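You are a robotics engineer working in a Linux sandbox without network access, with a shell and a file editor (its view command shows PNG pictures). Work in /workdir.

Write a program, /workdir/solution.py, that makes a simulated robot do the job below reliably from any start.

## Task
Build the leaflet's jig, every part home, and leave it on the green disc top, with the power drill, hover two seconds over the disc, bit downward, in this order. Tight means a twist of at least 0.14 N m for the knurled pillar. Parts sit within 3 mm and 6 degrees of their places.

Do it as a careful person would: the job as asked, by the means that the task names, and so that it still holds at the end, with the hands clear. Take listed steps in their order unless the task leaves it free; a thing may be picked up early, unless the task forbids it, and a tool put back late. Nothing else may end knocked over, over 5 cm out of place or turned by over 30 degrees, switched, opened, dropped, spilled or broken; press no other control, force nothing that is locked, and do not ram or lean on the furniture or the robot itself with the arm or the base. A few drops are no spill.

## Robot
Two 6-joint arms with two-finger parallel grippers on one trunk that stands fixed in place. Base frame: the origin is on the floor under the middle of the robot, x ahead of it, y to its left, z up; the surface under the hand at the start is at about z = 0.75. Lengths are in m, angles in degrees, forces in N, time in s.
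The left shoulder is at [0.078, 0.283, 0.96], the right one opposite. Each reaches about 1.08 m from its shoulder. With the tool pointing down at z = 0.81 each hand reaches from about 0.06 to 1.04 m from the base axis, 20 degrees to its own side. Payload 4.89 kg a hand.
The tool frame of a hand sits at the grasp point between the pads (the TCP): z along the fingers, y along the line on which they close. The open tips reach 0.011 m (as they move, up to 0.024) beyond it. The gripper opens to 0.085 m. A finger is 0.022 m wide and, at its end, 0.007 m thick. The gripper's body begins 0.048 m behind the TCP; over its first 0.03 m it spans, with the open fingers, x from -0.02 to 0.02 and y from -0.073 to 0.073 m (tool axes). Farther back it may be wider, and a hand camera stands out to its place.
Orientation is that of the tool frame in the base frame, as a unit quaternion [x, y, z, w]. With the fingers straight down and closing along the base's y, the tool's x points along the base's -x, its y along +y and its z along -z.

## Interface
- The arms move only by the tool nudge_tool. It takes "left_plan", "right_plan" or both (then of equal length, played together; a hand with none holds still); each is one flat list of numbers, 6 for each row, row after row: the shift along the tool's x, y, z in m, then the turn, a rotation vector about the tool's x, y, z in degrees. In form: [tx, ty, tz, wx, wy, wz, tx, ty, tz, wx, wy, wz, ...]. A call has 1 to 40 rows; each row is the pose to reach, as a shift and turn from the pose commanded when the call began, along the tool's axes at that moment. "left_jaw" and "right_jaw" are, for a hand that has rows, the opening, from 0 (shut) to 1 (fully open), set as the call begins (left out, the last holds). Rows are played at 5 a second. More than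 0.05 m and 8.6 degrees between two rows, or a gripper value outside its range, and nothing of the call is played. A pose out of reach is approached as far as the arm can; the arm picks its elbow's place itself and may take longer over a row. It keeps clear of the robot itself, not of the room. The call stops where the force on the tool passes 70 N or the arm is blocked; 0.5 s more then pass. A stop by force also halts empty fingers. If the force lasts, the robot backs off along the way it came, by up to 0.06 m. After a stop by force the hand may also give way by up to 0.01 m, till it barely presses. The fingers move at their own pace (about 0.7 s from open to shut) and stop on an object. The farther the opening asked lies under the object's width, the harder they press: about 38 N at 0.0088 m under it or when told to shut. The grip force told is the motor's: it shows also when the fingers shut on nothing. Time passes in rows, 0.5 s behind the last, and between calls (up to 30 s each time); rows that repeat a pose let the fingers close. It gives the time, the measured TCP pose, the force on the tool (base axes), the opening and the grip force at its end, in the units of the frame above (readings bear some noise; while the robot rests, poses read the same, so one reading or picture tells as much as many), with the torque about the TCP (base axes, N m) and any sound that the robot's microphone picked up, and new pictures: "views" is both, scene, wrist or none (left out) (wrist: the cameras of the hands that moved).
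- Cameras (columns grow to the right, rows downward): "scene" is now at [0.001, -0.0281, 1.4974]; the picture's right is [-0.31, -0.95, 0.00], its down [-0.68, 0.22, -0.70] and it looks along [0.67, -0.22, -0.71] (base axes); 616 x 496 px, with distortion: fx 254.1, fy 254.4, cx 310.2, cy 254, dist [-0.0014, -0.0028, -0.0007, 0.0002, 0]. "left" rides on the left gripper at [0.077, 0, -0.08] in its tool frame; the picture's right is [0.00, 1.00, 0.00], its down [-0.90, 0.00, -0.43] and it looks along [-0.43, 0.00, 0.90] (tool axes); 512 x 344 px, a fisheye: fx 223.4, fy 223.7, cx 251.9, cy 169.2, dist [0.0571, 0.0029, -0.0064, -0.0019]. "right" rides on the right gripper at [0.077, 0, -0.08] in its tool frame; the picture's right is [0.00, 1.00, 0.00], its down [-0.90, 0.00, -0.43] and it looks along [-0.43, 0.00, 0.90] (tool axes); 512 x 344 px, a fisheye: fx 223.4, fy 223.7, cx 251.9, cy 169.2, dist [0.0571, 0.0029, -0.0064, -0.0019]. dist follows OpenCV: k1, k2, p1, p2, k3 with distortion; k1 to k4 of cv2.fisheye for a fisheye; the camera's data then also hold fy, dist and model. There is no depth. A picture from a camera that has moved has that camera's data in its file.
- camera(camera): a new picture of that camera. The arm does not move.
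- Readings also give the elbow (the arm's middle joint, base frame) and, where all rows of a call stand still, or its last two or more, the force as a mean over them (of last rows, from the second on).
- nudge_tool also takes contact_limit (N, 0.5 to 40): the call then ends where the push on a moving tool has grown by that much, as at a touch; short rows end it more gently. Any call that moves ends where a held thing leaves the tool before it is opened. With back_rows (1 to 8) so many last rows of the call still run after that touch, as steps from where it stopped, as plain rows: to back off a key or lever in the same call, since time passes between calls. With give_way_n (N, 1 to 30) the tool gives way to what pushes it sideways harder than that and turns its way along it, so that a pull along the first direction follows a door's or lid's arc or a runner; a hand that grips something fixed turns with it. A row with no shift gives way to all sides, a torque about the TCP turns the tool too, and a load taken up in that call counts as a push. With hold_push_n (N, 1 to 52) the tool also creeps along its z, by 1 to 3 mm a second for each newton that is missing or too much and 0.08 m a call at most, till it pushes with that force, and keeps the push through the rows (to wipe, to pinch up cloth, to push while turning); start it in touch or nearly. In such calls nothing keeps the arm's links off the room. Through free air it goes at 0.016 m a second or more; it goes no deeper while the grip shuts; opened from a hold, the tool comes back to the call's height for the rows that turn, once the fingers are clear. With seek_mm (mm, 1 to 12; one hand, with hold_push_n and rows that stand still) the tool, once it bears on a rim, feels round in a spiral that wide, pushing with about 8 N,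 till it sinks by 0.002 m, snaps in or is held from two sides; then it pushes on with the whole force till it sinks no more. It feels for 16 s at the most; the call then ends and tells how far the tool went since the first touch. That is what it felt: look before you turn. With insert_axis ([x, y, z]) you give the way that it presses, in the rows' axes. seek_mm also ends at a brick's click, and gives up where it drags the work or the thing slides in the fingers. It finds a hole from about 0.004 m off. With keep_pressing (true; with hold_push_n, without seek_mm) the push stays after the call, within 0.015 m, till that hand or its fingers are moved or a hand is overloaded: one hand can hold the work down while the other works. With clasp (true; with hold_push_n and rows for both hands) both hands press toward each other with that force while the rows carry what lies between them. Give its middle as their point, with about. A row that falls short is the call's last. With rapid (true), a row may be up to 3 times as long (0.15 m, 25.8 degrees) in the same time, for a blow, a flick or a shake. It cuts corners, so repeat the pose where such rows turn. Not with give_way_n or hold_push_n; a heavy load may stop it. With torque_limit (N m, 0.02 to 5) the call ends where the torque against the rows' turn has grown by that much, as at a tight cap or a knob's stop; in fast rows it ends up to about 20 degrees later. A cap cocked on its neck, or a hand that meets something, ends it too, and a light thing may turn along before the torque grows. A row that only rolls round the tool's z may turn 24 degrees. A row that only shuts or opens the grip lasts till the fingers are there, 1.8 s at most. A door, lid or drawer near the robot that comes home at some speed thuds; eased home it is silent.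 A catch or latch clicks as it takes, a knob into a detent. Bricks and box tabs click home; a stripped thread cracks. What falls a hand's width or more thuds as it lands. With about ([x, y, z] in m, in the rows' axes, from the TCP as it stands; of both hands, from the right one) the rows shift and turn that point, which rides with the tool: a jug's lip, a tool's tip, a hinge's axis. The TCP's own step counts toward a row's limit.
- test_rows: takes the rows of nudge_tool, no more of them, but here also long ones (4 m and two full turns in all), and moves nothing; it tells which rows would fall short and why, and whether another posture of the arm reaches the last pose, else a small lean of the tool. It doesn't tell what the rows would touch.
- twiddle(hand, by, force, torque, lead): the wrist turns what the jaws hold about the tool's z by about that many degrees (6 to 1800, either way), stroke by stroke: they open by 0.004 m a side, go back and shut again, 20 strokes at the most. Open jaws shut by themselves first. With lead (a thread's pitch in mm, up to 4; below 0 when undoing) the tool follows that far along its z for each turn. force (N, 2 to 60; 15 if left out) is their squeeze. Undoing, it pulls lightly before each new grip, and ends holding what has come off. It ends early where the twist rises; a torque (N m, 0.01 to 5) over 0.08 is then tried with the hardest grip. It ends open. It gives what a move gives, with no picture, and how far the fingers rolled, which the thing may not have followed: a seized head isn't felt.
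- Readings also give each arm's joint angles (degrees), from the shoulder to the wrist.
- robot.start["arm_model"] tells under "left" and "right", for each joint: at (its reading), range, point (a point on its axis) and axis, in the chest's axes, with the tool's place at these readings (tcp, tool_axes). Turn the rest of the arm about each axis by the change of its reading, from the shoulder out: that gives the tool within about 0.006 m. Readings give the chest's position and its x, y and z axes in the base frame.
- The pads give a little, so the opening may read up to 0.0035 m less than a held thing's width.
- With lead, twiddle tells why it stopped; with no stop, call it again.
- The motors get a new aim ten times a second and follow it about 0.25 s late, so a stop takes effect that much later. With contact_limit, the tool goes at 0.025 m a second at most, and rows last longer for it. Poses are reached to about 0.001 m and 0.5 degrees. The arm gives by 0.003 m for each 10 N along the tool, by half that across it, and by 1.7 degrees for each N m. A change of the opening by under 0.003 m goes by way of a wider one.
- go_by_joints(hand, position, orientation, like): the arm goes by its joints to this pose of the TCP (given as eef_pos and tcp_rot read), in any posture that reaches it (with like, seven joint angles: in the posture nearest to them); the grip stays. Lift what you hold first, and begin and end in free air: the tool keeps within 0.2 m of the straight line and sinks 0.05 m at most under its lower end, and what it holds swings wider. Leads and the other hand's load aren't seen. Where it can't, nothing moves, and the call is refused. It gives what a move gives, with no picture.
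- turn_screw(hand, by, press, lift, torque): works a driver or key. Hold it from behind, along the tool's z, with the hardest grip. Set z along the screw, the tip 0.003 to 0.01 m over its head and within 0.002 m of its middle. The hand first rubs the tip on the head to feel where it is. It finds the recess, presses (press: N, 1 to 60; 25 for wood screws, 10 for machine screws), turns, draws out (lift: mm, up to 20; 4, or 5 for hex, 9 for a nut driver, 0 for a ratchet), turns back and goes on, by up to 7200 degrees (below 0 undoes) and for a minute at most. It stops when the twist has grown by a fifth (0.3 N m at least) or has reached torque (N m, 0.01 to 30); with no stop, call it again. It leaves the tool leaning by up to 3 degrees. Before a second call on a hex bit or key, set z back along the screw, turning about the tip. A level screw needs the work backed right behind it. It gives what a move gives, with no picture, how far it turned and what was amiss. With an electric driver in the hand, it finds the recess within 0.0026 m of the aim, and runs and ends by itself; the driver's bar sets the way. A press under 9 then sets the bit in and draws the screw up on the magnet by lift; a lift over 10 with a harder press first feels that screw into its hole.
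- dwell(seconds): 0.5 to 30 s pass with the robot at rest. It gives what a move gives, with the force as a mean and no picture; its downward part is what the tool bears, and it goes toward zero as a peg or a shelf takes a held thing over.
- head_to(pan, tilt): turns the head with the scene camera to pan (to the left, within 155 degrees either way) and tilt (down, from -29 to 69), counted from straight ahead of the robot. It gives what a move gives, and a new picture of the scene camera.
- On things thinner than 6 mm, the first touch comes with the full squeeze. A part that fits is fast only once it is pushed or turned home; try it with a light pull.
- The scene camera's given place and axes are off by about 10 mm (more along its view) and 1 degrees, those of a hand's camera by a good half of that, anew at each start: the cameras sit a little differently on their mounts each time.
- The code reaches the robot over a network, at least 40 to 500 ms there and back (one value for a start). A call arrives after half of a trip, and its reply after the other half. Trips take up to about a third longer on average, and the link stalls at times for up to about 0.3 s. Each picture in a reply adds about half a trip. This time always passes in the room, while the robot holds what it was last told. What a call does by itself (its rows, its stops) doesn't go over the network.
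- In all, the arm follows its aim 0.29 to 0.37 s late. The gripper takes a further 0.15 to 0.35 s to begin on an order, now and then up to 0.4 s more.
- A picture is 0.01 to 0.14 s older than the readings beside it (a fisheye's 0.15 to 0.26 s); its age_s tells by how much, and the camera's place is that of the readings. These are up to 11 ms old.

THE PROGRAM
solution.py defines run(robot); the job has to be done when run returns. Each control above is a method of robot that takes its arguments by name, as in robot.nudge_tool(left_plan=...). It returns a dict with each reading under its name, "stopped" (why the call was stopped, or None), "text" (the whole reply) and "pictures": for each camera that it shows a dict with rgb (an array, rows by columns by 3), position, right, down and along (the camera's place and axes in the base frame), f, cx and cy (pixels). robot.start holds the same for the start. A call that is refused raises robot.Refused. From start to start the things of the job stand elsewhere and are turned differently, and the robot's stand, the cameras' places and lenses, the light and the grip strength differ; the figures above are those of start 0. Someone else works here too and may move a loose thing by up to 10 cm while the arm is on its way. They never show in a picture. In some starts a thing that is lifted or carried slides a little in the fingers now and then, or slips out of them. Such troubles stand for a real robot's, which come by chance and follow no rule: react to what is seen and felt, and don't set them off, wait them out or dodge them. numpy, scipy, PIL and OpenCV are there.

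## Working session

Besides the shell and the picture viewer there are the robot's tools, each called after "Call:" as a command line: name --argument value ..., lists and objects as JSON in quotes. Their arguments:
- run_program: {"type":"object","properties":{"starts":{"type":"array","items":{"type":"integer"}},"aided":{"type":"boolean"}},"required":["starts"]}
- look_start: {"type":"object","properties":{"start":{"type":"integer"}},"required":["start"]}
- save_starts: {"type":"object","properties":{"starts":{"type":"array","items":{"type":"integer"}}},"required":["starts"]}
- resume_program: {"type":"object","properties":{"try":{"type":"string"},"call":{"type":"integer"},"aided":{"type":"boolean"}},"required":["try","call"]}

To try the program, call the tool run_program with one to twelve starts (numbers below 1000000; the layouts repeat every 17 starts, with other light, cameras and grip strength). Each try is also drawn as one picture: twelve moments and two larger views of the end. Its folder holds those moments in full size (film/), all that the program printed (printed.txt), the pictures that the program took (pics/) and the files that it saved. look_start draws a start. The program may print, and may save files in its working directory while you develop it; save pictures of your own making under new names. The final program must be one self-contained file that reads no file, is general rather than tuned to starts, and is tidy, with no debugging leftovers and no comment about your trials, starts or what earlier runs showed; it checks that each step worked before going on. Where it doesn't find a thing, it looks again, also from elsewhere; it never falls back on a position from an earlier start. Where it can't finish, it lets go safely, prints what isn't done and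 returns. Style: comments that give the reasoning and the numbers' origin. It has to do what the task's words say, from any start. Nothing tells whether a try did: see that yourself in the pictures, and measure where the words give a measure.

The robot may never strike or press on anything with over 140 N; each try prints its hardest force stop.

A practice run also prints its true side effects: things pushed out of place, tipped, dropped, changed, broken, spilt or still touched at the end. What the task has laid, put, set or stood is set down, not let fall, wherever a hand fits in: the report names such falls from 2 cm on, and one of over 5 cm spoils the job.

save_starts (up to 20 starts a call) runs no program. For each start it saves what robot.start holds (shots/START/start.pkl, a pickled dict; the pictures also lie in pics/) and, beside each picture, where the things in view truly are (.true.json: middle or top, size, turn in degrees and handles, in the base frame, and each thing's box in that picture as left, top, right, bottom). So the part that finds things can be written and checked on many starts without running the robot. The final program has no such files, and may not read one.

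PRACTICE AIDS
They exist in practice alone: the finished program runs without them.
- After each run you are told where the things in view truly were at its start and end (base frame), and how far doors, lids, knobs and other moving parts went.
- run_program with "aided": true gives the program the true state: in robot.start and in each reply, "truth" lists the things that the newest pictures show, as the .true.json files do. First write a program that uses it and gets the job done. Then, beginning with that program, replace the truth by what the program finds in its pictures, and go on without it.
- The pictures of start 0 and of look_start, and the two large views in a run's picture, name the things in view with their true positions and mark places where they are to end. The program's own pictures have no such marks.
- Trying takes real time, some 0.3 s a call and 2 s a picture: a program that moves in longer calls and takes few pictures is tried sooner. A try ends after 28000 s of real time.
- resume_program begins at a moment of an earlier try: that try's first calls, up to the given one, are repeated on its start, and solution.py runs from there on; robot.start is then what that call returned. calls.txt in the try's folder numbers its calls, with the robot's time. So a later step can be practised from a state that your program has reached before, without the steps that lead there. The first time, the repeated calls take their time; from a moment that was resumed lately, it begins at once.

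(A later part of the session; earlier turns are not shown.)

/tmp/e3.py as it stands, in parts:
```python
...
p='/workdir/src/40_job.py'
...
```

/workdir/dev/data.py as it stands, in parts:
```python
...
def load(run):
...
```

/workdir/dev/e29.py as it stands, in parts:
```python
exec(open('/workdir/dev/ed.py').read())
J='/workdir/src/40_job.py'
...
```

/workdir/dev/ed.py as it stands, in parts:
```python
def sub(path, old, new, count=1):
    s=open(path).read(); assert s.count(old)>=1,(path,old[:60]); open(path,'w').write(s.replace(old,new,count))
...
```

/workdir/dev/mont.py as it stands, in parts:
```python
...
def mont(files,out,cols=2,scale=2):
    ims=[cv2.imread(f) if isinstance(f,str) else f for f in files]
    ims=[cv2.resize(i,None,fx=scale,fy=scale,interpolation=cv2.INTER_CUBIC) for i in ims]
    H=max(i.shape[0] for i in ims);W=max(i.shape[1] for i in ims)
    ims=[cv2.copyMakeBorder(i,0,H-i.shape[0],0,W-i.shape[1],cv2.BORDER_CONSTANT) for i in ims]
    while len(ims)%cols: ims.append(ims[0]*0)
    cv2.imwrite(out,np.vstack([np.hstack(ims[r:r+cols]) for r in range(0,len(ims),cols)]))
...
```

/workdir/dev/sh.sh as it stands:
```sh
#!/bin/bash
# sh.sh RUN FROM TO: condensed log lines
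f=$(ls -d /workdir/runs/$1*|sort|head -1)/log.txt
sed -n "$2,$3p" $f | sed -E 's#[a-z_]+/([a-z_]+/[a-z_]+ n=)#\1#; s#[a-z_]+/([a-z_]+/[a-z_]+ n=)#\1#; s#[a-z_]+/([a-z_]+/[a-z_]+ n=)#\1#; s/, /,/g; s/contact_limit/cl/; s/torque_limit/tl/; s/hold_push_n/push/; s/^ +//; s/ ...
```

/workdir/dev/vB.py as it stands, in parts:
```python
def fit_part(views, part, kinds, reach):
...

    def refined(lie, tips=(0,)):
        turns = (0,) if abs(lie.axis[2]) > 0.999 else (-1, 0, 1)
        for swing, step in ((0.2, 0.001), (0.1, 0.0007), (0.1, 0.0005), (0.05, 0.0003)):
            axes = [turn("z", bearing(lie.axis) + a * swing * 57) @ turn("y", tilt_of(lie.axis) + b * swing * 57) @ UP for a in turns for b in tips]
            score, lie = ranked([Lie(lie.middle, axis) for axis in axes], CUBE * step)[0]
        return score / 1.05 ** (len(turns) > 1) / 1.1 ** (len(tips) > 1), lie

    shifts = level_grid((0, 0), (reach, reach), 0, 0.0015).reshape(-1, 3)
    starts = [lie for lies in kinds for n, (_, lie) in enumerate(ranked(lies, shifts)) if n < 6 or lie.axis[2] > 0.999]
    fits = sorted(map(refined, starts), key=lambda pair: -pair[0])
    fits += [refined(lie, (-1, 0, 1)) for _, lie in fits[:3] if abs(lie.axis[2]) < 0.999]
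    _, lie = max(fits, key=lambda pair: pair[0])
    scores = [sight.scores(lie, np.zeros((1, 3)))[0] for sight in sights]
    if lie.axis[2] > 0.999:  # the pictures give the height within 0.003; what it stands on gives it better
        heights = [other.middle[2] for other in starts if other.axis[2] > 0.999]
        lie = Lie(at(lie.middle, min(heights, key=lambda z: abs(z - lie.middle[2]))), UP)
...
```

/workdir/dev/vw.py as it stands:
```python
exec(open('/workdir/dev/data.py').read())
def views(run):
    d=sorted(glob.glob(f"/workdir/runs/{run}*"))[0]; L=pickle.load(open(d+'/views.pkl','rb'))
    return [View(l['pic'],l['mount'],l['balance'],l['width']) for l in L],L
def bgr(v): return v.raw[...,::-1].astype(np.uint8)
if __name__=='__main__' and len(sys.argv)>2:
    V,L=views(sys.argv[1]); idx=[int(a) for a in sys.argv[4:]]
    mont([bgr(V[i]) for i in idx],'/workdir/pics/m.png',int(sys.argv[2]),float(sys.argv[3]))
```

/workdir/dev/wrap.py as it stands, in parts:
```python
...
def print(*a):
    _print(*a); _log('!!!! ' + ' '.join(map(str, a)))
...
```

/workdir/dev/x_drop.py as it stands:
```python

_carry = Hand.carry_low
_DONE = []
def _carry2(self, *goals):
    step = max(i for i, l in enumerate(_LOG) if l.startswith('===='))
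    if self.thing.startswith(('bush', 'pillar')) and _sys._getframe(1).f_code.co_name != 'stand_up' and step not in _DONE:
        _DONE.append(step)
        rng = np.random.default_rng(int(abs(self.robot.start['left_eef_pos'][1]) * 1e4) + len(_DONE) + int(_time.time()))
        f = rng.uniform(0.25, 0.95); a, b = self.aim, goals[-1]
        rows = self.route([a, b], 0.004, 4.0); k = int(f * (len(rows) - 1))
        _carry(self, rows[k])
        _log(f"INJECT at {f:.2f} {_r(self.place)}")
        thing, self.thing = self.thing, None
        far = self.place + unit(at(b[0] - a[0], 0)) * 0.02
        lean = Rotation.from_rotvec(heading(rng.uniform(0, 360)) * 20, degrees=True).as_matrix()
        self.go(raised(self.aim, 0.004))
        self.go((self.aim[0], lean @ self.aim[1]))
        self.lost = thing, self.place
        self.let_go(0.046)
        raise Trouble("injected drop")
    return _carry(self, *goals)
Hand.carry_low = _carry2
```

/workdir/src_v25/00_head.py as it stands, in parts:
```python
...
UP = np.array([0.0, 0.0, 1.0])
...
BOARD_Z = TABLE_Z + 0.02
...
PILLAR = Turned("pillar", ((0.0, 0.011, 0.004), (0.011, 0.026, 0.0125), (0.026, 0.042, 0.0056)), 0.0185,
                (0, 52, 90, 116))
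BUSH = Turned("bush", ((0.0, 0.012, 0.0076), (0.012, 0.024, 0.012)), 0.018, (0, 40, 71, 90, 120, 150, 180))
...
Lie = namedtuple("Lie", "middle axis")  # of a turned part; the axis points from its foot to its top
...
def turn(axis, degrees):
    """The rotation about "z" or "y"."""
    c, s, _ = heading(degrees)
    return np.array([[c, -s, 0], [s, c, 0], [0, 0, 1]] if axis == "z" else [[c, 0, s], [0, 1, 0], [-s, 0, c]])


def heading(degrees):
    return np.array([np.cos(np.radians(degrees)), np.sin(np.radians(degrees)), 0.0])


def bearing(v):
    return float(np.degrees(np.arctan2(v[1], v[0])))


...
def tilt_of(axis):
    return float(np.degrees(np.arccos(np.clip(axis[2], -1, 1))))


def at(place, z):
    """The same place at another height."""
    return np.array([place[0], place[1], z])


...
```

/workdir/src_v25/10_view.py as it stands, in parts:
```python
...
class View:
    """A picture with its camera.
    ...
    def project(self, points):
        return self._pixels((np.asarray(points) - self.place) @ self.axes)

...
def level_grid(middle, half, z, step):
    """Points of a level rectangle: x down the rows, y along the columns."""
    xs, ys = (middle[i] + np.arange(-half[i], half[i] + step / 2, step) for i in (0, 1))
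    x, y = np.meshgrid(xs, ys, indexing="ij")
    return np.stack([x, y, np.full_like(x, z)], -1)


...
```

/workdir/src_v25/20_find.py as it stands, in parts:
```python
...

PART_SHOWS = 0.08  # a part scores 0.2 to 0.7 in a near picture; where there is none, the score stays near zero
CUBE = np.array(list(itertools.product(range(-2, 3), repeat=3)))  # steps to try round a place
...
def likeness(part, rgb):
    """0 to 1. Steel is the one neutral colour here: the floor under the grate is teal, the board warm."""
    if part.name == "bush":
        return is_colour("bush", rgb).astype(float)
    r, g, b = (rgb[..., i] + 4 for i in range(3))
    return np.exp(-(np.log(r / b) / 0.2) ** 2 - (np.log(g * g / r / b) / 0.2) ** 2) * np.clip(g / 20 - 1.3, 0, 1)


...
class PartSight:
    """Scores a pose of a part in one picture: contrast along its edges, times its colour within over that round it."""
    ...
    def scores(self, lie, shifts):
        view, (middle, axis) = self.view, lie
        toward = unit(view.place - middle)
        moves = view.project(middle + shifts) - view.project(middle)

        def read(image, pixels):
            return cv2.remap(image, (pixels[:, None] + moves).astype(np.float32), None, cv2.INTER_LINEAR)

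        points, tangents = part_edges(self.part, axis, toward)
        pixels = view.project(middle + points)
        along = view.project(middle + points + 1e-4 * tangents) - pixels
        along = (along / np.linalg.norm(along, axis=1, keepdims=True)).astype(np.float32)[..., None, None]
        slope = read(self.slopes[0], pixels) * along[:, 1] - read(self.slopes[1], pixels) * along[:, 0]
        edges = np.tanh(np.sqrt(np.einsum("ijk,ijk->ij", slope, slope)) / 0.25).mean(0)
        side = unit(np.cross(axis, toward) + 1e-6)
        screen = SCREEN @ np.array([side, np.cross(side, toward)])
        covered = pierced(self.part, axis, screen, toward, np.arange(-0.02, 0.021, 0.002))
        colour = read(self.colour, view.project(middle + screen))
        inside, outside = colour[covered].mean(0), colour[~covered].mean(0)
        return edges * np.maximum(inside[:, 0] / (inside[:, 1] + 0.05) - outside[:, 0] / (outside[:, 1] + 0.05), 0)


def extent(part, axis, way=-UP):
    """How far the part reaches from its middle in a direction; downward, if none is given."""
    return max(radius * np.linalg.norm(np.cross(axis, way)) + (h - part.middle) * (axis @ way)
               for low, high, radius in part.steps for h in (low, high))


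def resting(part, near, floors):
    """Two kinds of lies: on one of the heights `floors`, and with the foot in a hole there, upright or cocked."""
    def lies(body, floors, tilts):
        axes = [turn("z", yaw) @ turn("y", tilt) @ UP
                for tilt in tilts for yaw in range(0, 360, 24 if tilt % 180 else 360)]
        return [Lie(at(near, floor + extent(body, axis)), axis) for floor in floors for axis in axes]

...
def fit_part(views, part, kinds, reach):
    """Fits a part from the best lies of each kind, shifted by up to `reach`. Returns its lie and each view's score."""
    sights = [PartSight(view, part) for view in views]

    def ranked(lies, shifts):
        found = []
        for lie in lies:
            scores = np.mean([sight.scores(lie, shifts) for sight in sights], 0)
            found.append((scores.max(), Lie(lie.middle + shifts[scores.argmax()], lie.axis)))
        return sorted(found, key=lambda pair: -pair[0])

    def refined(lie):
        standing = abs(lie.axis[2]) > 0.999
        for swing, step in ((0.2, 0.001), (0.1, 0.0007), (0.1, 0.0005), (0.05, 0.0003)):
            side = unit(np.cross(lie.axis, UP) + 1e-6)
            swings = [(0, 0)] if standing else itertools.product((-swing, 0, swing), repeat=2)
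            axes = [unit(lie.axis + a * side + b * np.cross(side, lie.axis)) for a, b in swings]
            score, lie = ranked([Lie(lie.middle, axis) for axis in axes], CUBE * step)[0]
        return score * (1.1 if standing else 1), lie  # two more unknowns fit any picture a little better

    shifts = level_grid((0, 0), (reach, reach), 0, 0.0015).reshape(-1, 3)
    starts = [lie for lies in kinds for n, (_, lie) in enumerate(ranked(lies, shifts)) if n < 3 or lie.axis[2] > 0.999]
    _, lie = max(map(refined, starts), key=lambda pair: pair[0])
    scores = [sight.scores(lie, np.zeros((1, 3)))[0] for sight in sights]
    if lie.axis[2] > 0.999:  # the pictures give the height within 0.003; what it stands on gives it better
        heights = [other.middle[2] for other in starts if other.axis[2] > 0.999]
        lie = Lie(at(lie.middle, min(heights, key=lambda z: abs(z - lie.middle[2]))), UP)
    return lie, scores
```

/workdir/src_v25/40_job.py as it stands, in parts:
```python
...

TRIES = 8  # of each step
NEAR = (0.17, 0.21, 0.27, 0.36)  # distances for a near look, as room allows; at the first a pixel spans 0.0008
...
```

View /workdir/pics/m.png

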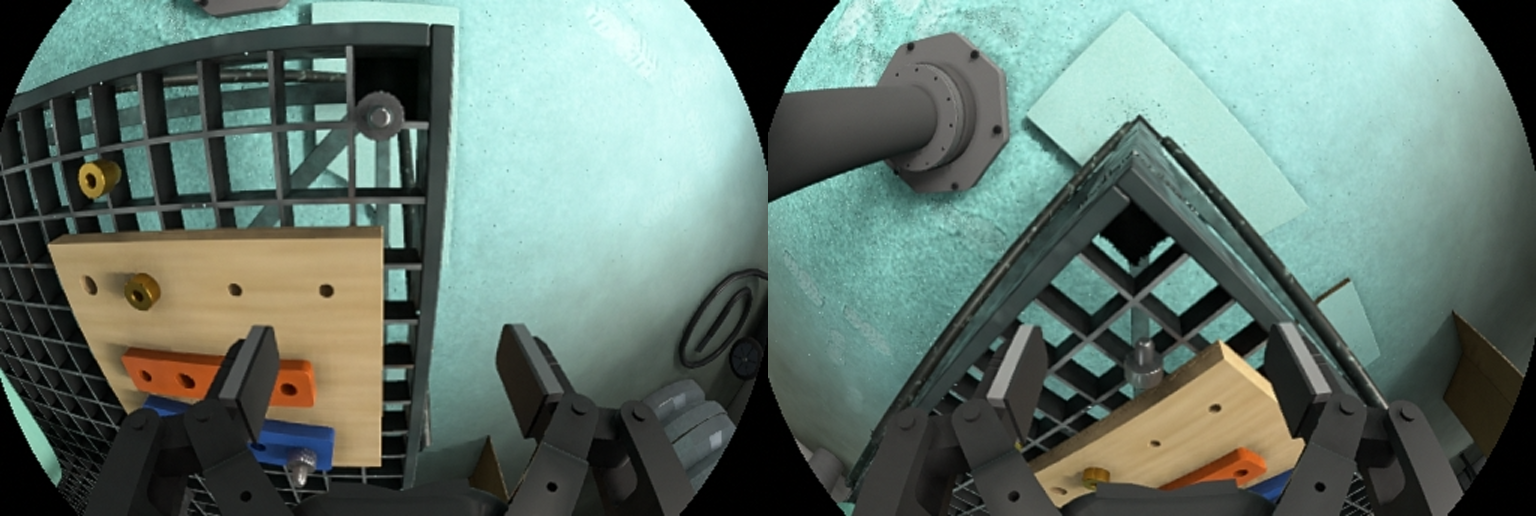

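```bash
cd /workdir && cat dev/ed.py && python3 - <<'E'
exec(open('/workdir/dev/ed.py').read())
f='/workdir/src/20_find.py'
s=open(f).read()
old=s[s.index("    def refined(lie):"):s.index("    scores = [sight.scores(lie, np.zeros((1, 3)))[0]")]
new='''    def refined(lie, tips=(0,)):
        """Each angle that is left free fits any picture a little better, so it has to earn that."""
        turns = (0,) if abs(lie.axis[2]) > 0.999 else (-1, 0, 1)
        for swing, step in ((12, 0.001), (6, 0.0007), (6, 0.0005), (3, 0.0003)):
            axes = [turn("z", bearing(lie.axis) + a * swing) @ turn("y", tilt_of(lie.axis) + b * swing) @ UP
                    for a in turns for b in tips]
            score, lie = ranked([Lie(lie.middle, axis) for axis in axes], CUBE * step)[0]
        return score / (1.05 if any(turns) else 1) / (1.1 if any(tips) else 1), lie

    shifts = level_grid((0, 0), (reach, reach), 0, 0.0015).reshape(-1, 3)
    starts = [lie for lies in kinds for n, (_, lie) in enumerate(ranked(lies, shifts)) if n < 6 or lie.axis[2] > 0.999]
    fits = sorted(map(refined, starts), key=lambda pair: -pair[0])
    fits += [refined(lie, (-1, 0, 1)) for _, lie in fits[:3] if abs(lie.axis[2]) < 0.999]  # it may lean on something
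    _, lie = max(fits, key=lambda pair: pair[0])
'''
s=s.replace(old,new)
old='''        return edges * np.maximum(inside[:, 0] / (inside[:, 1] + 0.05) - outside[:, 0] / (outside[:, 1] + 0.05), 0)
'''
new='''        surplus = inside[:, 0] / (inside[:, 1] + 0.05) - outside[:, 0] / (outside[:, 1] + 0.05)
        # A face that mirrors the board lacks the colour, so its area counts, not its share. 90 points span a part.
        return edges * np.maximum(surplus, 0) * covered.sum() / 90
'''
assert old in s
s=s.replace(old,new)
open(f,'w').write(s)
E
cat > dev/q44.py <<'E'
# negatives: fits at places where no part is
exec(open('/workdir/dev/vw.py').read().split("if __name__")[0])
from multiprocessing import Pool
I=pickle.load(open('/workdir/dev/insp/index.pkl','rb'))[::7]
def one(a):
    n,c=a; part=BUSH if c['part']=='bush' else PILLAR
    V=[View(l['pic'],l['mount'],l['balance'],l['width']) for l in pickle.load(open(f"/workdir/dev/insp/{c['name']}.pkl",'rb'))]
    near=c['near']+0.055*heading(np.random.default_rng(n).uniform(90,270))
    lie,s=fit_part(V[:2],part,resting(part,near,c['floors']),0.018)
    t=c['truth']; third=np.nan
    if len(V)>2: third=PartSight(V[2],part).scores(lie,CUBE*0.0005).max()
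    return c['name'],c['part'],np.round(lie.middle,3),np.round(s,2),round(float(third),2)
if __name__=='__main__':
    with Pool(2) as p: R=p.map(one,list(enumerate(I)),2)
    for r in sorted(R,key=lambda r:-np.mean(r[3]))[:25]: print(*r)
    print(len(R))
E
export OMP_NUM_THREADS=1; (python3 dev/q42.py src pillar 2; python3 dev/q42.py src bush 3; python3 dev/q44.py) > dev/out_src.txt 2>&1; cat dev/out_src.txt
```

```text
def sub(path, old, new, count=1):
    s=open(path).read(); assert s.count(old)>=1,(path,old[:60]); open(path,'w').write(s.replace(old,new,count))
def between(path, a, b, new):
    s=open(path).read(); i=s.index(a); j=s.index(b,i) if b else len(s); open(path,'w').write(s[:i]+new+s[j:])
Still running in the background as job /tmp/bash_jobs.1000/b22bbe7de66f (pid 14417).
```

```bash
cd /workdir; J=/tmp/bash_jobs.1000/b22bbe7de66f; ls $J; cat $J/rc 2>/dev/null; ps aux | grep "q4[24]" | grep -v grep | head; cat dev/out_src.txt; diff -r src src_v25
```

```text
pid
rc
stderr
stdout
waiter
0
src 197 time 6.4
fallen: >20: 0 >8: 2 >4: 3 of 82  standing wrong: 4 of 115
place median/90%/max [0.0018 0.0038 0.005 ] min score [0.1403 0.2264 0.3276] third [0.118  0.211  0.3054]
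  020_start5_22 [0.596, 0.313, 0.771] 0 -> [0.596 0.314 0.767] 116 az 48 [0.34 0.13]
  022_start35_13 [0.538, 0.374, 0.771] 0 -> [0.539 0.375 0.767] 116 az 9 [0.4  0.05]
  026_start57_14 [0.469, 0.288, 0.771] 0 -> [0.467 0.287 0.76 ] 52 az -174 [0.26 0.02]
  030_start63_20 [0.503, 0.338, 0.771] 0 -> [0.505 0.338 0.763] 116 az 66 [0.43 0.07]
  033_start83_69 [0.73, 0.144, 0.804] 13 -> [0.733 0.143 0.788] 0 az 0 [0.29 0.23]
  033_start83_81 [0.758, 0.151, 0.801] 108 -> [0.758 0.151 0.788] 90 az -9 [0.39 0.1 ]
src 100 time 6.7
fallen: >20: 5 >8: 5 >4: 5 of 35  standing wrong: 0 of 65
place median/90%/max [0.0019 0.0064 0.0086] min score [0.2647 0.3047 0.4814] third [0.2858 0.3319 0.4938]
  028_start45_47 [0.609, 0.196, 0.781] 90 -> [0.611 0.195 0.78 ] 15 az -51 [0.37 0.33]
  028_start45_58 [0.609, 0.196, 0.781] 90 -> [0.611 0.195 0.78 ] 35 az 171 [0.34 0.39]
  028_start58_47 [0.61, 0.144, 0.781] 90 -> [0.61  0.144 0.784] 15 az -123 [0.36 0.38]
  028_start58_58 [0.609, 0.144, 0.781] 90 -> [0.608 0.144 0.784] 15 az -129 [0.34 0.4 ]
  033_start80_61 [0.614, 0.143, 0.781] 90 -> [0.617 0.142 0.786] 35 az -36 [0.36 0.53]
033_start61_51 bush [0.767 0.28  0.816] [0.31 0.37] 0.23
031_start71_31 pillar [0.556 0.291 0.778] [0.13 0.09] 0.04
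033_start83_22 pillar [0.558 0.28  0.772] [0.15 0.05] 0.06
022_start14_13 pillar [0.609 0.253 0.774] [0.14 0.05] 0.06
027_start56_17 pillar [0.656 0.281 0.772] [0.15 0.04] 0.05
028_start55_20 pillar [0.611 0.169 0.78 ] [0.16 0.03] 0.17
028_start58_31 pillar [0.558 0.187 0.778] [0.17 0.02] 0.06
030_start64_17 pillar [0.557 0.421 0.775] [0.12 0.07] 0.06
028_start45_25 pillar [0.558 0.241 0.773] [0.13 0.04] 0.26
031_start70_31 pillar [0.559 0.02  0.761] [0.04 0.13] 0.04
034_start70_45 pillar [0.648 0.006 0.761] [0.06 0.11] 0.05
023_start37_17 pillar [0.508 0.285 0.758] [0.11 0.05] 0.05
027_start47_17 pillar [0.557 0.374 0.775] [0.12 0.04] 0.04
031_start69_20 pillar [0.485 0.08  0.762] [0.   0.16] 0.04
033_start65_28 pillar [0.646 0.166 0.783] [0.08 0.07] 0.04
034_start65_25 pillar [0.644 0.229 0.78 ] [0.08 0.07] 0.04
032_start81_17 pillar [0.562 0.352 0.788] [0.15 0.  ] 0.0
020_start25_16 pillar [0.612 0.225 0.778] [0.11 0.03] 0.02
020_start5_84 pillar [0.667 0.32  0.788] [0.14 0.  ] 0.0
026_start44_14 pillar [0.56  0.248 0.772] [0.09 0.05] 0.03
026_start57_22 pillar [0.509 0.238 0.784] [0.11 0.03] 0.01
033_start82_14 pillar [0.605 0.263 0.781] [0.06 0.08] 0.07
027_start44_28 pillar [0.56  0.197 0.78 ] [0.12 0.02] 0.02
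020_start5_22 pillar [0.571 0.373 0.754] [0.06 0.07] 0.05
021_start38_27 pillar [ 0.64  -0.174  0.758] [0.02 0.11] 0.08
78
diff -r src/20_find.py src_v25/20_find.py
176,178c176
<         surplus = inside[:, 0] / (inside[:, 1] + 0.05) - outside[:, 0] / (outside[:, 1] + 0.05)
<         # A face that mirrors the board lacks the colour, so its area counts, not its share. 90 points span a part.
<         return edges * np.maximum(surplus, 0) * covered.sum() / 90
---
>         return edges * np.maximum(inside[:, 0] / (inside[:, 1] + 0.05) - outside[:, 0] / (outside[:, 1] + 0.05), 0)
210,215c208,213
<     def refined(lie, tips=(0,)):
<         """Each angle that is left free fits any picture a little better, so it has to earn that."""
<         turns = (0,) if abs(lie.axis[2]) > 0.999 else (-1, 0, 1)
<         for swing, step in ((12, 0.001), (6, 0.0007), (6, 0.0005), (3, 0.0003)):
<             axes = [turn("z", bearing(lie.axis) + a * swing) @ turn("y", tilt_of(lie.axis) + b * swing) @ UP
<                     for a in turns for b in tips]
---
>     def refined(lie):
>         standing = abs(lie.axis[2]) > 0.999
>         for swing, step in ((0.2, 0.001), (0.1, 0.0007), (0.1, 0.0005), (0.05, 0.0003)):
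>             side = unit(np.cross(lie.axis, UP) + 1e-6)
>             swings = [(0, 0)] if standing else itertools.product((-swing, 0, swing), repeat=2)
>             axes = [unit(lie.axis + a * side + b * np.cross(side, lie.axis)) for a, b in swings]
217c215
<         return score / (1.05 if any(turns) else 1) / (1.1 if any(tips) else 1), lie
---
>         return score * (1.1 if standing else 1), lie  # two more unknowns fit any picture a little better
220,223c218,219
<     starts = [lie for lies in kinds for n, (_, lie) in enumerate(ranked(lies, shifts)) if n < 6 or lie.axis[2] > 0.999]
<     fits = sorted(map(refined, starts), key=lambda pair: -pair[0])
<     fits += [refined(lie, (-1, 0, 1)) for _, lie in fits[:3] if abs(lie.axis[2]) < 0.999]  # it may lean on something
<     _, lie = max(fits, key=lambda pair: pair[0])
---
>     starts = [lie for lies in kinds for n, (_, lie) in enumerate(ranked(lies, shifts)) if n < 3 or lie.axis[2] > 0.999]
>     _, lie = max(map(refined, starts), key=lambda pair: pair[0])
```

```bash
cd /workdir && export OMP_NUM_THREADS=1; cp src_v25/20_find.py dev/vOld.py; sed -i 's/\r//' dev/vOld.py; (cat dev/vOld.py; cat dev/vB.py) > dev/vOldB.py; for v in vOld vOldB; do python3 dev/q42.py $v bush 40; done
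cat > dev/q45.py <<'E'
exec(open('/workdir/dev/vw.py').read().split("if __name__")[0])
I=pickle.load(open('/workdir/dev/insp/index.pkl','rb')); I={c['name']:c for c in I}
tiles=[]
for n in sys.argv[1:]:
    c=I[n]; part=BUSH if c['part']=='bush' else PILLAR
    V=[View(l['pic'],l['mount'],l['balance'],l['width']) for l in pickle.load(open(f"/workdir/dev/insp/{n}.pkl",'rb'))][:2]
    for v in V:
        u,w=v.project(np.array(c['truth']['centre'])).astype(int); s=np.s_[max(w-45,0):max(w-45,0)+90,u-45:u+45]
        tiles+=[bgr(v)[s],np.dstack([(likeness(part,v.raw*v.balance)[s]*255).astype(np.uint8)]*3)]
mont(tiles,'/workdir/pics/m.png',8,2.2)
E
python3 dev/q45.py 020_start5_22 022_start35_13 026_start57_14 028_start45_47 028_start58_47 033_start80_61
```

```text
vOld 40 time 7.8
fallen: >20: 4 >8: 9 >4: 14 of 35  standing wrong: 0 of 5
place median/90%/max [0.0055 0.0077 0.01  ] min score [0.3116 0.3266 0.5811] third [0.2244 0.2696 0.5349]
  032_start80_61 [0.758, 0.232, 0.817] 35 -> [0.758 0.23  0.82 ] 24 az 120 [0.32 0.53]
  032_start80_68 [0.758, 0.232, 0.817] 37 -> [0.758 0.229 0.82 ] 25 az 113 [0.38 0.53]
  032_start80_76 [0.761, 0.239, 0.817] 37 -> [0.766 0.248 0.816] 0 az 0 [0.45 0.18]
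  032_start80_82 [0.761, 0.239, 0.817] 37 -> [0.764 0.244 0.821] 164 az -30 [0.33 0.32]
  032_start80_88 [0.761, 0.239, 0.817] 37 -> [0.765 0.244 0.822] 26 az 156 [0.29 0.39]
  032_start80_94 [0.761, 0.239, 0.817] 37 -> [0.764 0.244 0.821] 166 az -25 [0.37 0.28]
  033_start67_38 [0.711, 0.287, 0.817] 38 -> [0.708 0.292 0.82 ] 28 az 144 [0.5  0.56]
  033_start80_61 [0.614, 0.143, 0.781] 90 -> [0.618 0.142 0.781] 11 az 146 [0.42 0.64]
  033_start82_74 [0.813, 0.239, 0.817] 38 -> [0.816 0.24  0.82 ] 30 az 155 [0.41 0.5 ]
vOldB 40 time 6.4
fallen: >20: 3 >8: 3 >4: 3 of 35  standing wrong: 0 of 5
place median/90%/max [0.0052 0.0076 0.01  ] min score [0.3008 0.3112 0.575 ] third [0.2974 0.3215 0.5441]
  032_start80_76 [0.761, 0.239, 0.817] 37 -> [0.766 0.248 0.816] 0 az 0 [0.45 0.18]
  032_start80_82 [0.761, 0.239, 0.817] 37 -> [0.765 0.244 0.821] 150 az -25 [0.24 0.36]
  033_start80_61 [0.614, 0.143, 0.781] 90 -> [0.617 0.143 0.784] 15 az 137 [0.44 0.62]
```

View /workdir/pics/m.png

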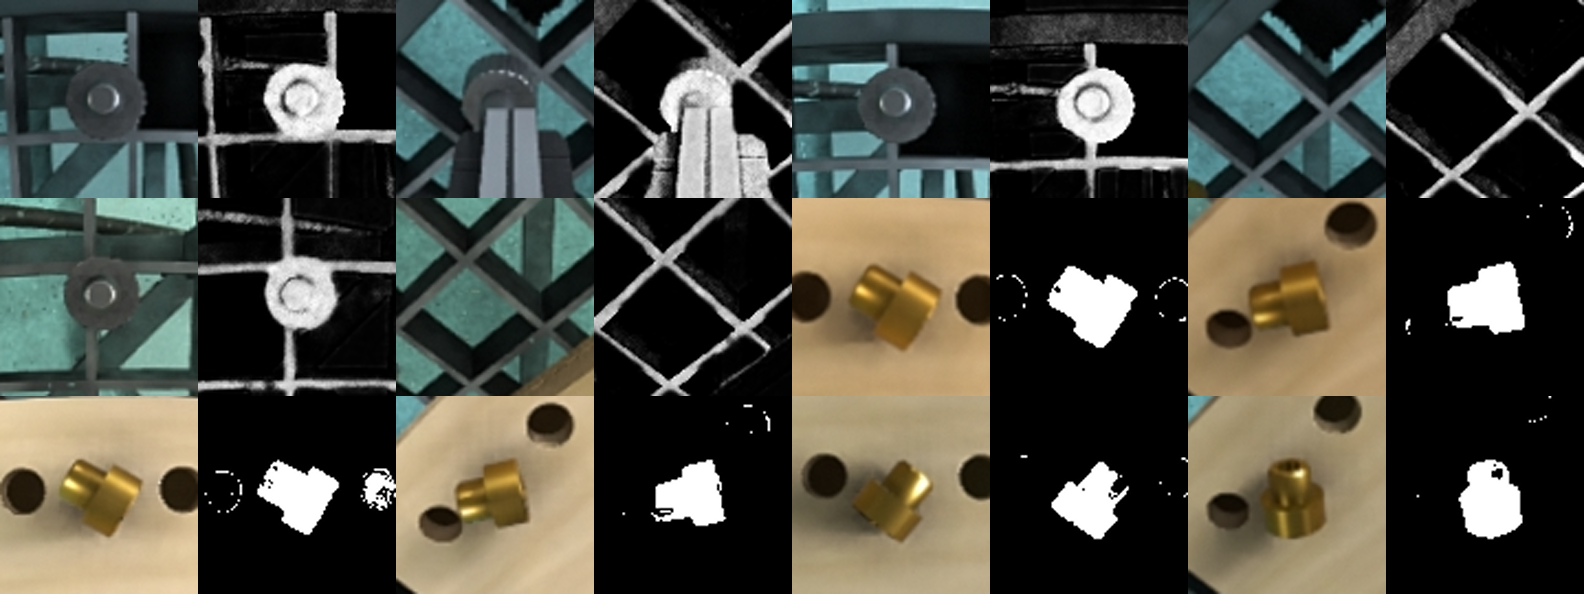

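```bash
cd /workdir && cat > dev/q46.py <<'E'
exec(open('/workdir/dev/vw.py').read().split("if __name__")[0])
I=pickle.load(open('/workdir/dev/insp/index.pkl','rb')); I={c['name']:c for c in I}
tiles=[]
for n in sys.argv[1:]:
    c=I[n]; part=BUSH if c['part']=='bush' else PILLAR; print(n,c['floors'],c['near'],c['truth'])
    V=[View(l['pic'],l['mount'],l['balance'],l['width']) for l in pickle.load(open(f"/workdir/dev/insp/{n}.pkl",'rb'))][:2]
    S=[PartSight(v,part) for v in V]
    shifts = level_grid((0, 0), (0.018, 0.018), 0, 0.0015).reshape(-1, 3)
    R=[]
    for k,lies in enumerate(resting(part,c['near'],c['floors'])):
        for lie in lies:
            sc=np.array([s.scores(lie,shifts) for s in S]); m=sc.mean(0); j=m.argmax()
            R.append((round(float(m[j]),3),k,round(tilt_of(lie.axis)),round(bearing(lie.axis)),np.round(lie.middle+shifts[j],4),np.round(sc[:,j],2)))
    R.sort(key=lambda r:-r[0])
    for r in [r for r in R if r[1]==0][:8]+[r for r in R if r[1]==1][:2]: print('  ',*r)
    best=[]
    for az in range(0,360,6):
        ax=turn('z',az)@turn('y',c['truth']['tilt'])@UP
        lie=Lie(at(c['truth']['centre'],BOARD_Z+extent(part,ax))+ax*0.006*(part is BUSH),ax); sh=CUBE*0.0012
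        sc=np.array([s.scores(lie,sh) for s in S]); m=sc.mean(0); j=m.argmax()
        best.append((round(float(m[j]),3),az,np.round(lie.middle+sh[j],4),np.round(sc[:,j],2)))
    for r in sorted(best,key=lambda r:-r[0])[:2]: print('  near truth',*r)
E
OMP_NUM_THREADS=1 python3 dev/q46.py 033_start80_61 028_start45_47 028_start58_47
```

```text
033_start80_61 {np.float64(0.77)} [0.6145 0.1459 0.786 ] {'name': 'drill bush', 'centre': [0.614, 0.143, 0.781], 'size': [0.024, 0.024, 0.024], 'yaw': -129.0, 'tilt': 90, 'foot_top_z': [0.765, 0.797]}
   0.358 0 71 72 [0.6175 0.1444 0.7833] [0.3  0.41]
   0.357 0 0 0 [0.6145 0.1444 0.788 ] [0.27 0.44]
   0.356 0 40 -48 [0.616  0.1429 0.7887] [0.34 0.38]
   0.347 0 40 -168 [0.613  0.1429 0.7887] [0.29 0.41]
   0.331 0 71 120 [0.6145 0.1459 0.7833] [0.26 0.4 ]
   0.331 0 180 0 [0.6175 0.1414 0.776 ] [0.26 0.4 ]
   0.328 0 40 120 [0.6145 0.1444 0.7887] [0.25 0.4 ]
   0.328 0 40 144 [0.6145 0.1444 0.7887] [0.23 0.43]
   0.412 1 15 -24 [0.619  0.1414 0.7789] [0.28 0.55]
   0.408 1 15 -48 [0.619  0.1414 0.7789] [0.3  0.52]
  near truth 0.468 324 [0.6189 0.1407 0.782 ] [0.39 0.54]
  near truth 0.432 318 [0.6197 0.1402 0.7808] [0.33 0.53]
028_start45_47 {np.float64(0.77)} [0.611  0.1961 0.786 ] {'name': 'drill bush', 'centre': [0.609, 0.196, 0.781], 'size': [0.024, 0.024, 0.024], 'yaw': 150.0, 'tilt': 90, 'foot_top_z': [0.765, 0.797]}
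   0.296 0 0 0 [0.611  0.1946 0.788 ] [0.31 0.28]
   0.293 0 150 0 [0.6095 0.1961 0.7812] [0.25 0.34]
   0.293 0 150 -96 [0.6095 0.1946 0.7812] [0.27 0.32]
   0.291 0 71 168 [0.608  0.1961 0.7833] [0.28 0.3 ]
   0.286 0 150 -72 [0.611  0.1946 0.7812] [0.28 0.29]
   0.284 0 150 72 [0.611  0.1991 0.7812] [0.29 0.28]
   0.283 0 71 72 [0.611  0.1991 0.7833] [0.2  0.37]
   0.282 0 150 48 [0.6125 0.1991 0.7812] [0.27 0.29]
   0.337 1 35 168 [0.6095 0.1961 0.7818] [0.32 0.36]
   0.331 1 15 -72 [0.6125 0.1946 0.7789] [0.33 0.33]
  near truth 0.435 60 [0.6132 0.2    0.7796] [0.39 0.48]
  near truth 0.383 54 [0.6125 0.1997 0.782 ] [0.35 0.42]
028_start58_47 {np.float64(0.77)} [0.6101 0.1444 0.786 ] {'name': 'drill bush', 'centre': [0.61, 0.144, 0.781], 'size': [0.024, 0.024, 0.024], 'yaw': 150.0, 'tilt': 90, 'foot_top_z': [0.765, 0.797]}
   0.32 0 150 48 [0.6101 0.1459 0.7812] [0.31 0.33]
   0.317 0 0 0 [0.6086 0.1429 0.788 ] [0.31 0.32]
   0.316 0 150 72 [0.6101 0.1459 0.7812] [0.33 0.31]
   0.314 0 150 0 [0.6086 0.1429 0.7812] [0.24 0.38]
   0.304 0 150 -96 [0.6086 0.1429 0.7812] [0.3  0.31]
   0.3 0 40 -24 [0.6086 0.1429 0.7887] [0.34 0.26]
   0.299 0 40 -48 [0.6071 0.1444 0.7887] [0.27 0.32]
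   0.299 0 150 -24 [0.6086 0.1429 0.7812] [0.29 0.31]
   0.36 1 15 -48 [0.6101 0.1429 0.7789] [0.37 0.35]
   0.351 1 15 -72 [0.6101 0.1429 0.7789] [0.34 0.36]
  near truth 0.446 60 [0.6106 0.148  0.782 ] [0.39 0.5 ]
  near truth 0.396 54 [0.6111 0.1477 0.782 ] [0.35 0.44]
```

```bash
cd /workdir && python3 - <<'E'
exec(open('/workdir/dev/ed.py').read())
sub('/workdir/src/20_find.py','''        axes = [turn("z", yaw) @ turn("y", tilt) @ UP
                for tilt in tilts for yaw in range(0, 360, 24 if tilt % 180 else 360)]''','''        axes = [turn("z", yaw) @ turn("y", tilt) @ UP  # 6 degrees off, the edges still fit
                for tilt in tilts for yaw in range(0, 360, 12 if tilt % 180 else 360)]''')
sub('/workdir/src/20_find.py','((12, 0.001), (6, 0.0007), (6, 0.0005), (3, 0.0003))','((8, 0.001), (6, 0.0007), (4, 0.0005), (2, 0.0003))')
E
export OMP_NUM_THREADS=1; (python3 dev/q42.py src bush 4; python3 dev/q42.py src pillar 3) > dev/out_src.txt 2>&1; cat dev/out_src.txt
```

```text
Still running in the background as job /tmp/bash_jobs.1000/3cc43822a556 (pid 14945).
```

```bash
cd /workdir && cat dev/out_src.txt
```

```text
src 91 time 8.8
fallen: >20: 0 >8: 0 >4: 0 of 35  standing wrong: 0 of 56
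place median/90%/max [0.0019 0.0064 0.0086] min score [0.272  0.3022 0.4869] third [0.2858 0.3384 0.5017]
src 161 time 7.6
fallen: >20: 0 >8: 3 >4: 4 of 82  standing wrong: 4 of 79
place median/90%/max [0.0019 0.0039 0.0047] min score [0.151  0.1865 0.3383] third [0.1512 0.1974 0.3077]
  026_start45_14 [0.489, 0.335, 0.771] 0 -> [0.489 0.334 0.76 ] 52 az 24 [0.29 0.05]
  027_start44_20 [0.514, 0.24, 0.771] 0 -> [0.516 0.24  0.763] 116 az -10 [0.32 0.02]
  030_start63_20 [0.503, 0.338, 0.771] 0 -> [0.505 0.337 0.763] 116 az 64 [0.43 0.07]
  033_start63_14 [0.501, 0.27, 0.771] 0 -> [0.503 0.272 0.766] 52 az -128 [0.28 0.02]
  033_start83_60 [0.731, 0.151, 0.808] 7 -> [0.732 0.15  0.793] 21 az -14 [0.34 0.13]
  033_start83_69 [0.73, 0.144, 0.804] 13 -> [0.733 0.143 0.788] 0 az 0 [0.29 0.23]
  033_start83_81 [0.758, 0.151, 0.801] 108 -> [0.758 0.151 0.786] 90 az -8 [0.41 0.09]
```

```bash
cd /workdir && python3 - <<'E'
import pickle,numpy as np
R=pickle.load(open('/workdir/dev/res_src_pillar.pkl','rb'))
for r in sorted(R,key=lambda r:min(r[3]))[:16]: print(r[0],r[1]['centre'],r[1]['tilt'],np.round(r[2][0],3),np.round(r[3],2),round(float(r[5]),2))
print(np.percentile([np.mean(r[3]) for r in R if min(r[3])>0.08],[0,5,50,100]))
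I={c['name']:c for c in pickle.load(open('/workdir/dev/insp/index.pkl','rb'))}
for n in('033_start83_60','033_start83_69','033_start83_81'): print(n,I[n]['floors'])
E
grep -n -A2 "view 61 \|view 70 \|view 82 " runs/033_start83/log.txt | grep fit_part; python3 dev/q45.py 026_start45_14 027_start44_20 033_start63_14 033_start83_60
```

```text
021_start38_22 [0.616, -0.095, 0.771] 0 [ 0.614 -0.096  0.768] [0.36 0.  ] nan
026_start54_17 [0.526, 0.236, 0.771] 0 [0.526 0.237 0.768] [0.33 0.  ] nan
027_start44_20 [0.514, 0.24, 0.771] 0 [0.516 0.24  0.763] [0.32 0.02] nan
033_start63_14 [0.501, 0.27, 0.771] 0 [0.503 0.272 0.766] [0.28 0.02] nan
026_start45_14 [0.489, 0.335, 0.771] 0 [0.489 0.334 0.76 ] [0.29 0.05] nan
030_start63_20 [0.503, 0.338, 0.771] 0 [0.505 0.337 0.763] [0.43 0.07] nan
033_start83_81 [0.758, 0.151, 0.801] 108 [0.758 0.151 0.786] [0.41 0.09] 0.17
033_start83_60 [0.731, 0.151, 0.808] 7 [0.732 0.15  0.793] [0.34 0.13] 0.16
034_start76_63 [0.687, 0.172, 0.783] 115 [0.685 0.17  0.785] [0.19 0.15] 0.22
034_start76_54 [0.688, 0.174, 0.783] 115 [0.686 0.172 0.784] [0.2  0.16] 0.16
034_start76_45 [0.689, 0.176, 0.783] 116 [0.687 0.175 0.785] [0.17 0.17] 0.17
021_start38_27 [0.677, -0.131, 0.763] 90 [ 0.674 -0.131  0.761] [0.18 0.19] 0.18
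034_start71_25 [0.626, 0.29, 0.783] 116 [0.623 0.29  0.783] [0.19 0.21] 0.17
034_start71_39 [0.628, 0.307, 0.783] 116 [0.628 0.309 0.784] [0.24 0.21] 0.22
033_start65_83 [0.676, 0.183, 0.783] 115 [0.672 0.182 0.785] [0.21 0.31] nan
033_start65_62 [0.676, 0.183, 0.783] 115 [0.672 0.182 0.784] [0.21 0.32] nan
[0.16724943 0.23240854 0.34100569 0.57026891]
033_start83_60 {np.float64(0.77)}
033_start83_69 {np.float64(0.77)}
033_start83_81 {np.float64(0.77)}
359-      fit_part [0.7325, 0.1505, 0.8025] tilt 0 az 0 [0.47, 0.29] 
438-      fit_part [0.7323, 0.1432, 0.8025] tilt 0 az 0 [0.41, 0.32] 
494-      fit_part [0.756, 0.1513, 0.8026] tilt 107 az -7 [0.31, 0.23] 
```

View /workdir/pics/m.png

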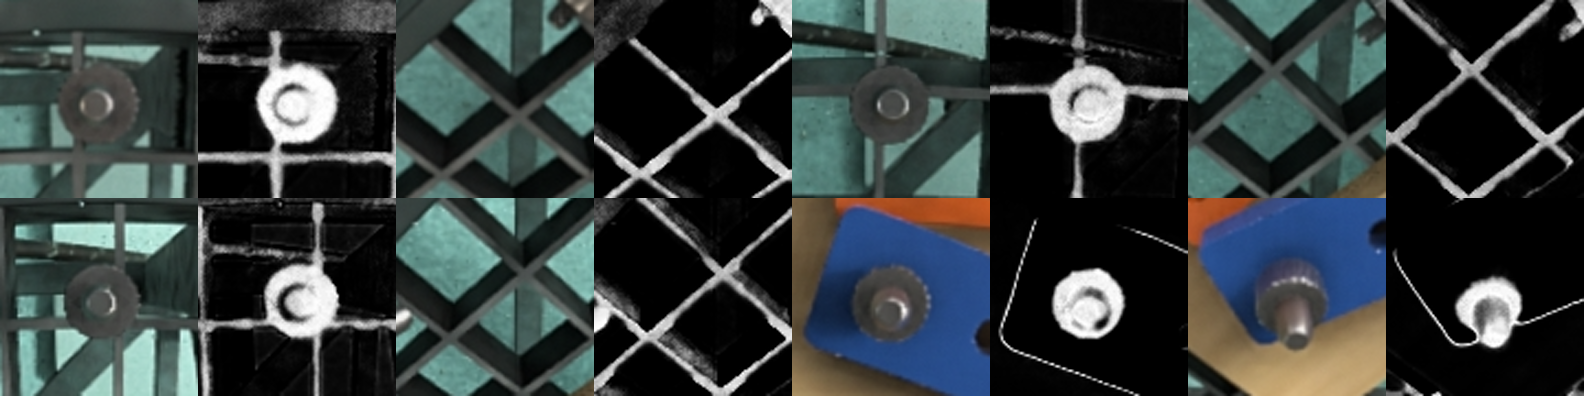

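```bash
cd /workdir && python3 - <<'E'
exec(open('/workdir/dev/ed.py').read())
sub('/workdir/src/20_find.py','PART_SHOWS = 0.08  # a part scores 0.2 to 0.7 in a near picture; where there is none, the score stays near zero','PART_SHOWS = 0.1  # a part scores 0.15 to 0.7 in a near picture; the grate\'s bars alone reach about half of that')
E
W=200 dev/sh.sh 034_start83 336 380; W=200 dev/sh.sh 034_start73 1 400 | grep -n -B6 -A14 "INJECT" | head -60
```

```text
==== fit_bridge () t=598.3
(v 49) TRUE jig base [0.761,0.209,0.777] yaw -98.0 tilt 0
TRUE pillar [0.753,0.147,0.794] yaw -111.0 tilt 0
TRUE pillar [0.77,0.27,0.794] yaw 37.0 tilt 0
match_plate [0.7626,0.2087,0.784] -97.5 [0.62,0.39,0.38,0.62]
(v 50) match_plate [0.6831,0.2087,0.782] -92.3 [0.87,0.34,0.38,0.87]
face 0.95 -0.13
(v 51) match_plate [0.6834,0.2087,0.782] -92.3 [0.87,0.36,0.39,0.87]
610.8 l take_plate/go n=3  p=[0.6838,0.2081,0.8227] yaw=-92.4 lean=0.3 F=[-0.3,-0.1,-0.2] w=0.0562 g=0.1 
613.8 l feel/go n=11 {'cl': 6} p=[0.6844,0.2092,0.7927] yaw=-92.4 lean=0.3 F=[-0.1,0.3,0.0] w=0.0562 g=0.0 
615.6 l grasp/rest n=3 0.031 p=[0.6843,0.2092,0.7927] yaw=-92.4 lean=0.2 F=[-0.4,0.0,0.3] w=0.04 g=30.2 
616.8 l carry_low/go n=2  p=[0.6837,0.2093,0.8003] yaw=-92.4 lean=0.3 F=[0.4,-0.2,-2.0] w=0.04 g=30.0 
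618.6 l carry_low/go n=5 {'cl': 4} p=[0.6835,0.2202,0.8009] yaw=-97.5 lean=0.3 F=[0.4,-0.3,-2.0] w=0.04 g=29.7 
(v 52) TRUE jig bridge [0.683,0.219,0.782] yaw -97.0 tilt 0
match_plate [0.763,0.2086,0.784] -97.6 [0.36,0.13,0.29]
620.5 l carry_low/go n=2  p=[0.6835,0.2202,0.8007] yaw=-97.5 lean=0.3 F=[0.0,0.1,-1.5] w=0.04 g=29.6 
626.0 l carry_low/go n=12 {'cl': 4} p=[0.7626,0.2084,0.8541] yaw=-97.5 lean=0.3 F=[0.3,0.1,-0.9] w=0.04 g=29.8 
627.2 l enter/go n=2  p=[0.763,0.2093,0.8536] yaw=-97.5 lean=0.3 F=[0.1,-0.9,-1.1] w=0.04 g=30.0 
629.2 l feel/go n=14 {'cl': 4} p=[0.7623,0.209,0.8418] yaw=-97.7 lean=0.4 F=[0.2,0.4,-2.0] w=0.04 g=30.2 ["row 6: touch
632.2 l enter/rest n=4 {'push': 8,'seek_mm': 4} p=[0.7624,0.209,0.8285] yaw=-97.4 lean=0.8 F=[-2.1,1.0,2.2] w=0.04 g=29.5 ['the left tool went since the first touch: [-0.0003,0.0001,-0.0127]','row 4: 
634.0 l fit_bridge/rest n=5 {'push': 10} p=[0.7624,0.209,0.8285] yaw=-97.4 lean=0.8 F=[-1.6,0.7,6.9] w=0.04 g=30.1 
!!!! fit bridge: the bridge does not go down over the pins
635.6 l put_back/go n=4  p=[0.7631,0.2094,0.8436] yaw=-97.4 lean=0.7 F=[0.1,0.0,-1.4] w=0.04 g=29.8 
637.3 l put_back/go n=18  p=[0.762,0.2088,0.8634] yaw=-97.4 lean=0.1 F=[0.6,-1.0,-0.5] w=0.0298 g=0.0 ['row 5: the held thing left the tool
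638.7 l check/rest n=3  p=[0.7621,0.2088,0.8633] yaw=-97.4 lean=0.1 F=[0.2,-0.2,0.0] w=0.0298 g=0.2 
640.7 l let_go/rest n=3 0.056 p=[0.7621,0.2088,0.8633] yaw=-97.4 lean=0.1 F=[-0.1,0.0,0.1] w=0.0557 g=0.1 
!!!! drawing back: the bridge slipped out of the fingers
(v 53) TRUE jig base [0.762,0.208,0.777] yaw -98.0 tilt 0
TRUE jig bridge [0.762,0.208,0.804] yaw -98.0 tilt 0
TRUE pillar [0.754,0.147,0.794] yaw -111.0 tilt 0
TRUE jig board [0.693,0.209,0.76] yaw -90.0 tilt 0
match_plate [0.7628,0.2086,0.811] -97.5 [0.71,0.33,0.36,0.71]
==== fit_bush (1,) t=644.2
33-(v 19) score approach_part 0.28
34-127.8 l approach_part/go n=3  p=[0.7053,0.2458,0.8255] yaw=-0.3 lean=0.1 F=[0.6,0.5,-0.1] w=0.0459 g=0.1 
35-131.0 l feel/go n=11 {'cl': 6} p=[0.7055,0.2458,0.7957] yaw=-0.3 lean=0.1 F=[0.4,-0.1,0.8] w=0.0459 g=0.0 
36-133.3 l grasp/rest n=3 0.016 p=[0.7055,0.2459,0.7958] yaw=-0.3 lean=0.1 F=[-0.2,-0.0,0.0] w=0.0246 g=17.5 
37-135.0 l carry_low/go n=3  p=[0.7056,0.2461,0.8145] yaw=-0.3 lean=0.1 F=[0.2,0.9,-1.1] w=0.0246 g=17.1 
38-141.0 l carry_low/go n=16 {'cl': 4} p=[0.81,0.2921,0.8284] yaw=19.0 lean=0.2 F=[-0.6,-0.2,-0.3] w=0.0246 g=17.5 
39:INJECT at 0.65 [0.81,0.2921,0.8284]
40-142.3 l fit_pillar/go n=2  p=[0.8109,0.2922,0.8324] yaw=19.0 lean=0.2 F=[0.5,0.5,-0.8] w=0.0246 g=17.8 
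41-144.1 l fit_pillar/go n=4  p=[0.8104,0.2926,0.8328] yaw=18.4 lean=19.9 F=[-0.3,-1.0,0.0] w=0.0246 g=17.1 
42-146.2 l let_go/rest n=3 0.046 p=[0.8104,0.2927,0.8327] yaw=18.4 lean=19.8 F=[-0.2,-0.1,-0.1] w=0.046 g=0.0 ['heard: thud,thud']
43-!!!! fit pillar: injected drop
44-147.6 l withdraw/go n=2  p=[0.8116,0.2894,0.8416] yaw=18.4 lean=19.8 F=[-0.4,-0.5,-0.1] w=0.046 g=0.1 
45-(v 20) TRUE pillar [0.611,0.628,0.013] yaw -13.0 tilt 116
46-match_plate [0.7826,0.212,0.782] -90.1 [0.88,0.34,0.38,0.88]
47-(v 21) match_plate [0.867,0.2554,0.784] -90.1 [0.81,0.39,0.37,0.4]
48-(v 22 23 24 25 26) fit_part [0.597,0.3142,0.7685] tilt 0 az 0 [0.38,0.38] 
49-(v 27) score approach_part 0.35
50-182.8 l approach_part/go n=3  p=[0.5966,0.313,0.8168] yaw=-0.3 lean=0.3 F=[-0.4,0.1,-0.1] w=0.0458 g=0.1 
51-185.9 l feel/go n=11 {'cl': 6} p=[0.5973,0.3135,0.787] yaw=-0.3 lean=0.3 F=[-0.1,0.3,-0.4] w=0.0458 g=0.1 
52-188.1 l grasp/rest n=3 0.016 p=[0.5973,0.3135,0.787] yaw=-0.3 lean=0.2 F=[-0.1,0.2,0.0] w=0.0251 g=18.4 
53-189.6 l carry_low/go n=2  p=[0.5977,0.3133,0.7948] yaw=-0.3 lean=0.3 F=[-0.3,-0.5,-0.3] w=0.0251 g=18.6 
```

```bash
cd /workdir && sed -i 's/^TRIES = 8  # of each step/TRIES = 10  # of each step/' src/40_job.py && ./build.sh dev dev/x_drop.py && python3 -c "import ast;ast.parse(open('/workdir/solution.py').read())" && cat build.sh && cp -r src src_v26
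```

```text
2089 solution.py
#!/bin/bash
# usage: build.sh [dev]
cd /workdir; cat src/*.py > solution.py; [ "$1" = dev ] && cat dev/wrap.py >> solution.py; [ -n "$2" ] && cat $2 >> solution.py
python3 -c "import ast;ast.parse(open('/workdir/solution.py').read())"; python3 -m pyflakes solution.py 2>/dev/null; wc -l solution.py
```

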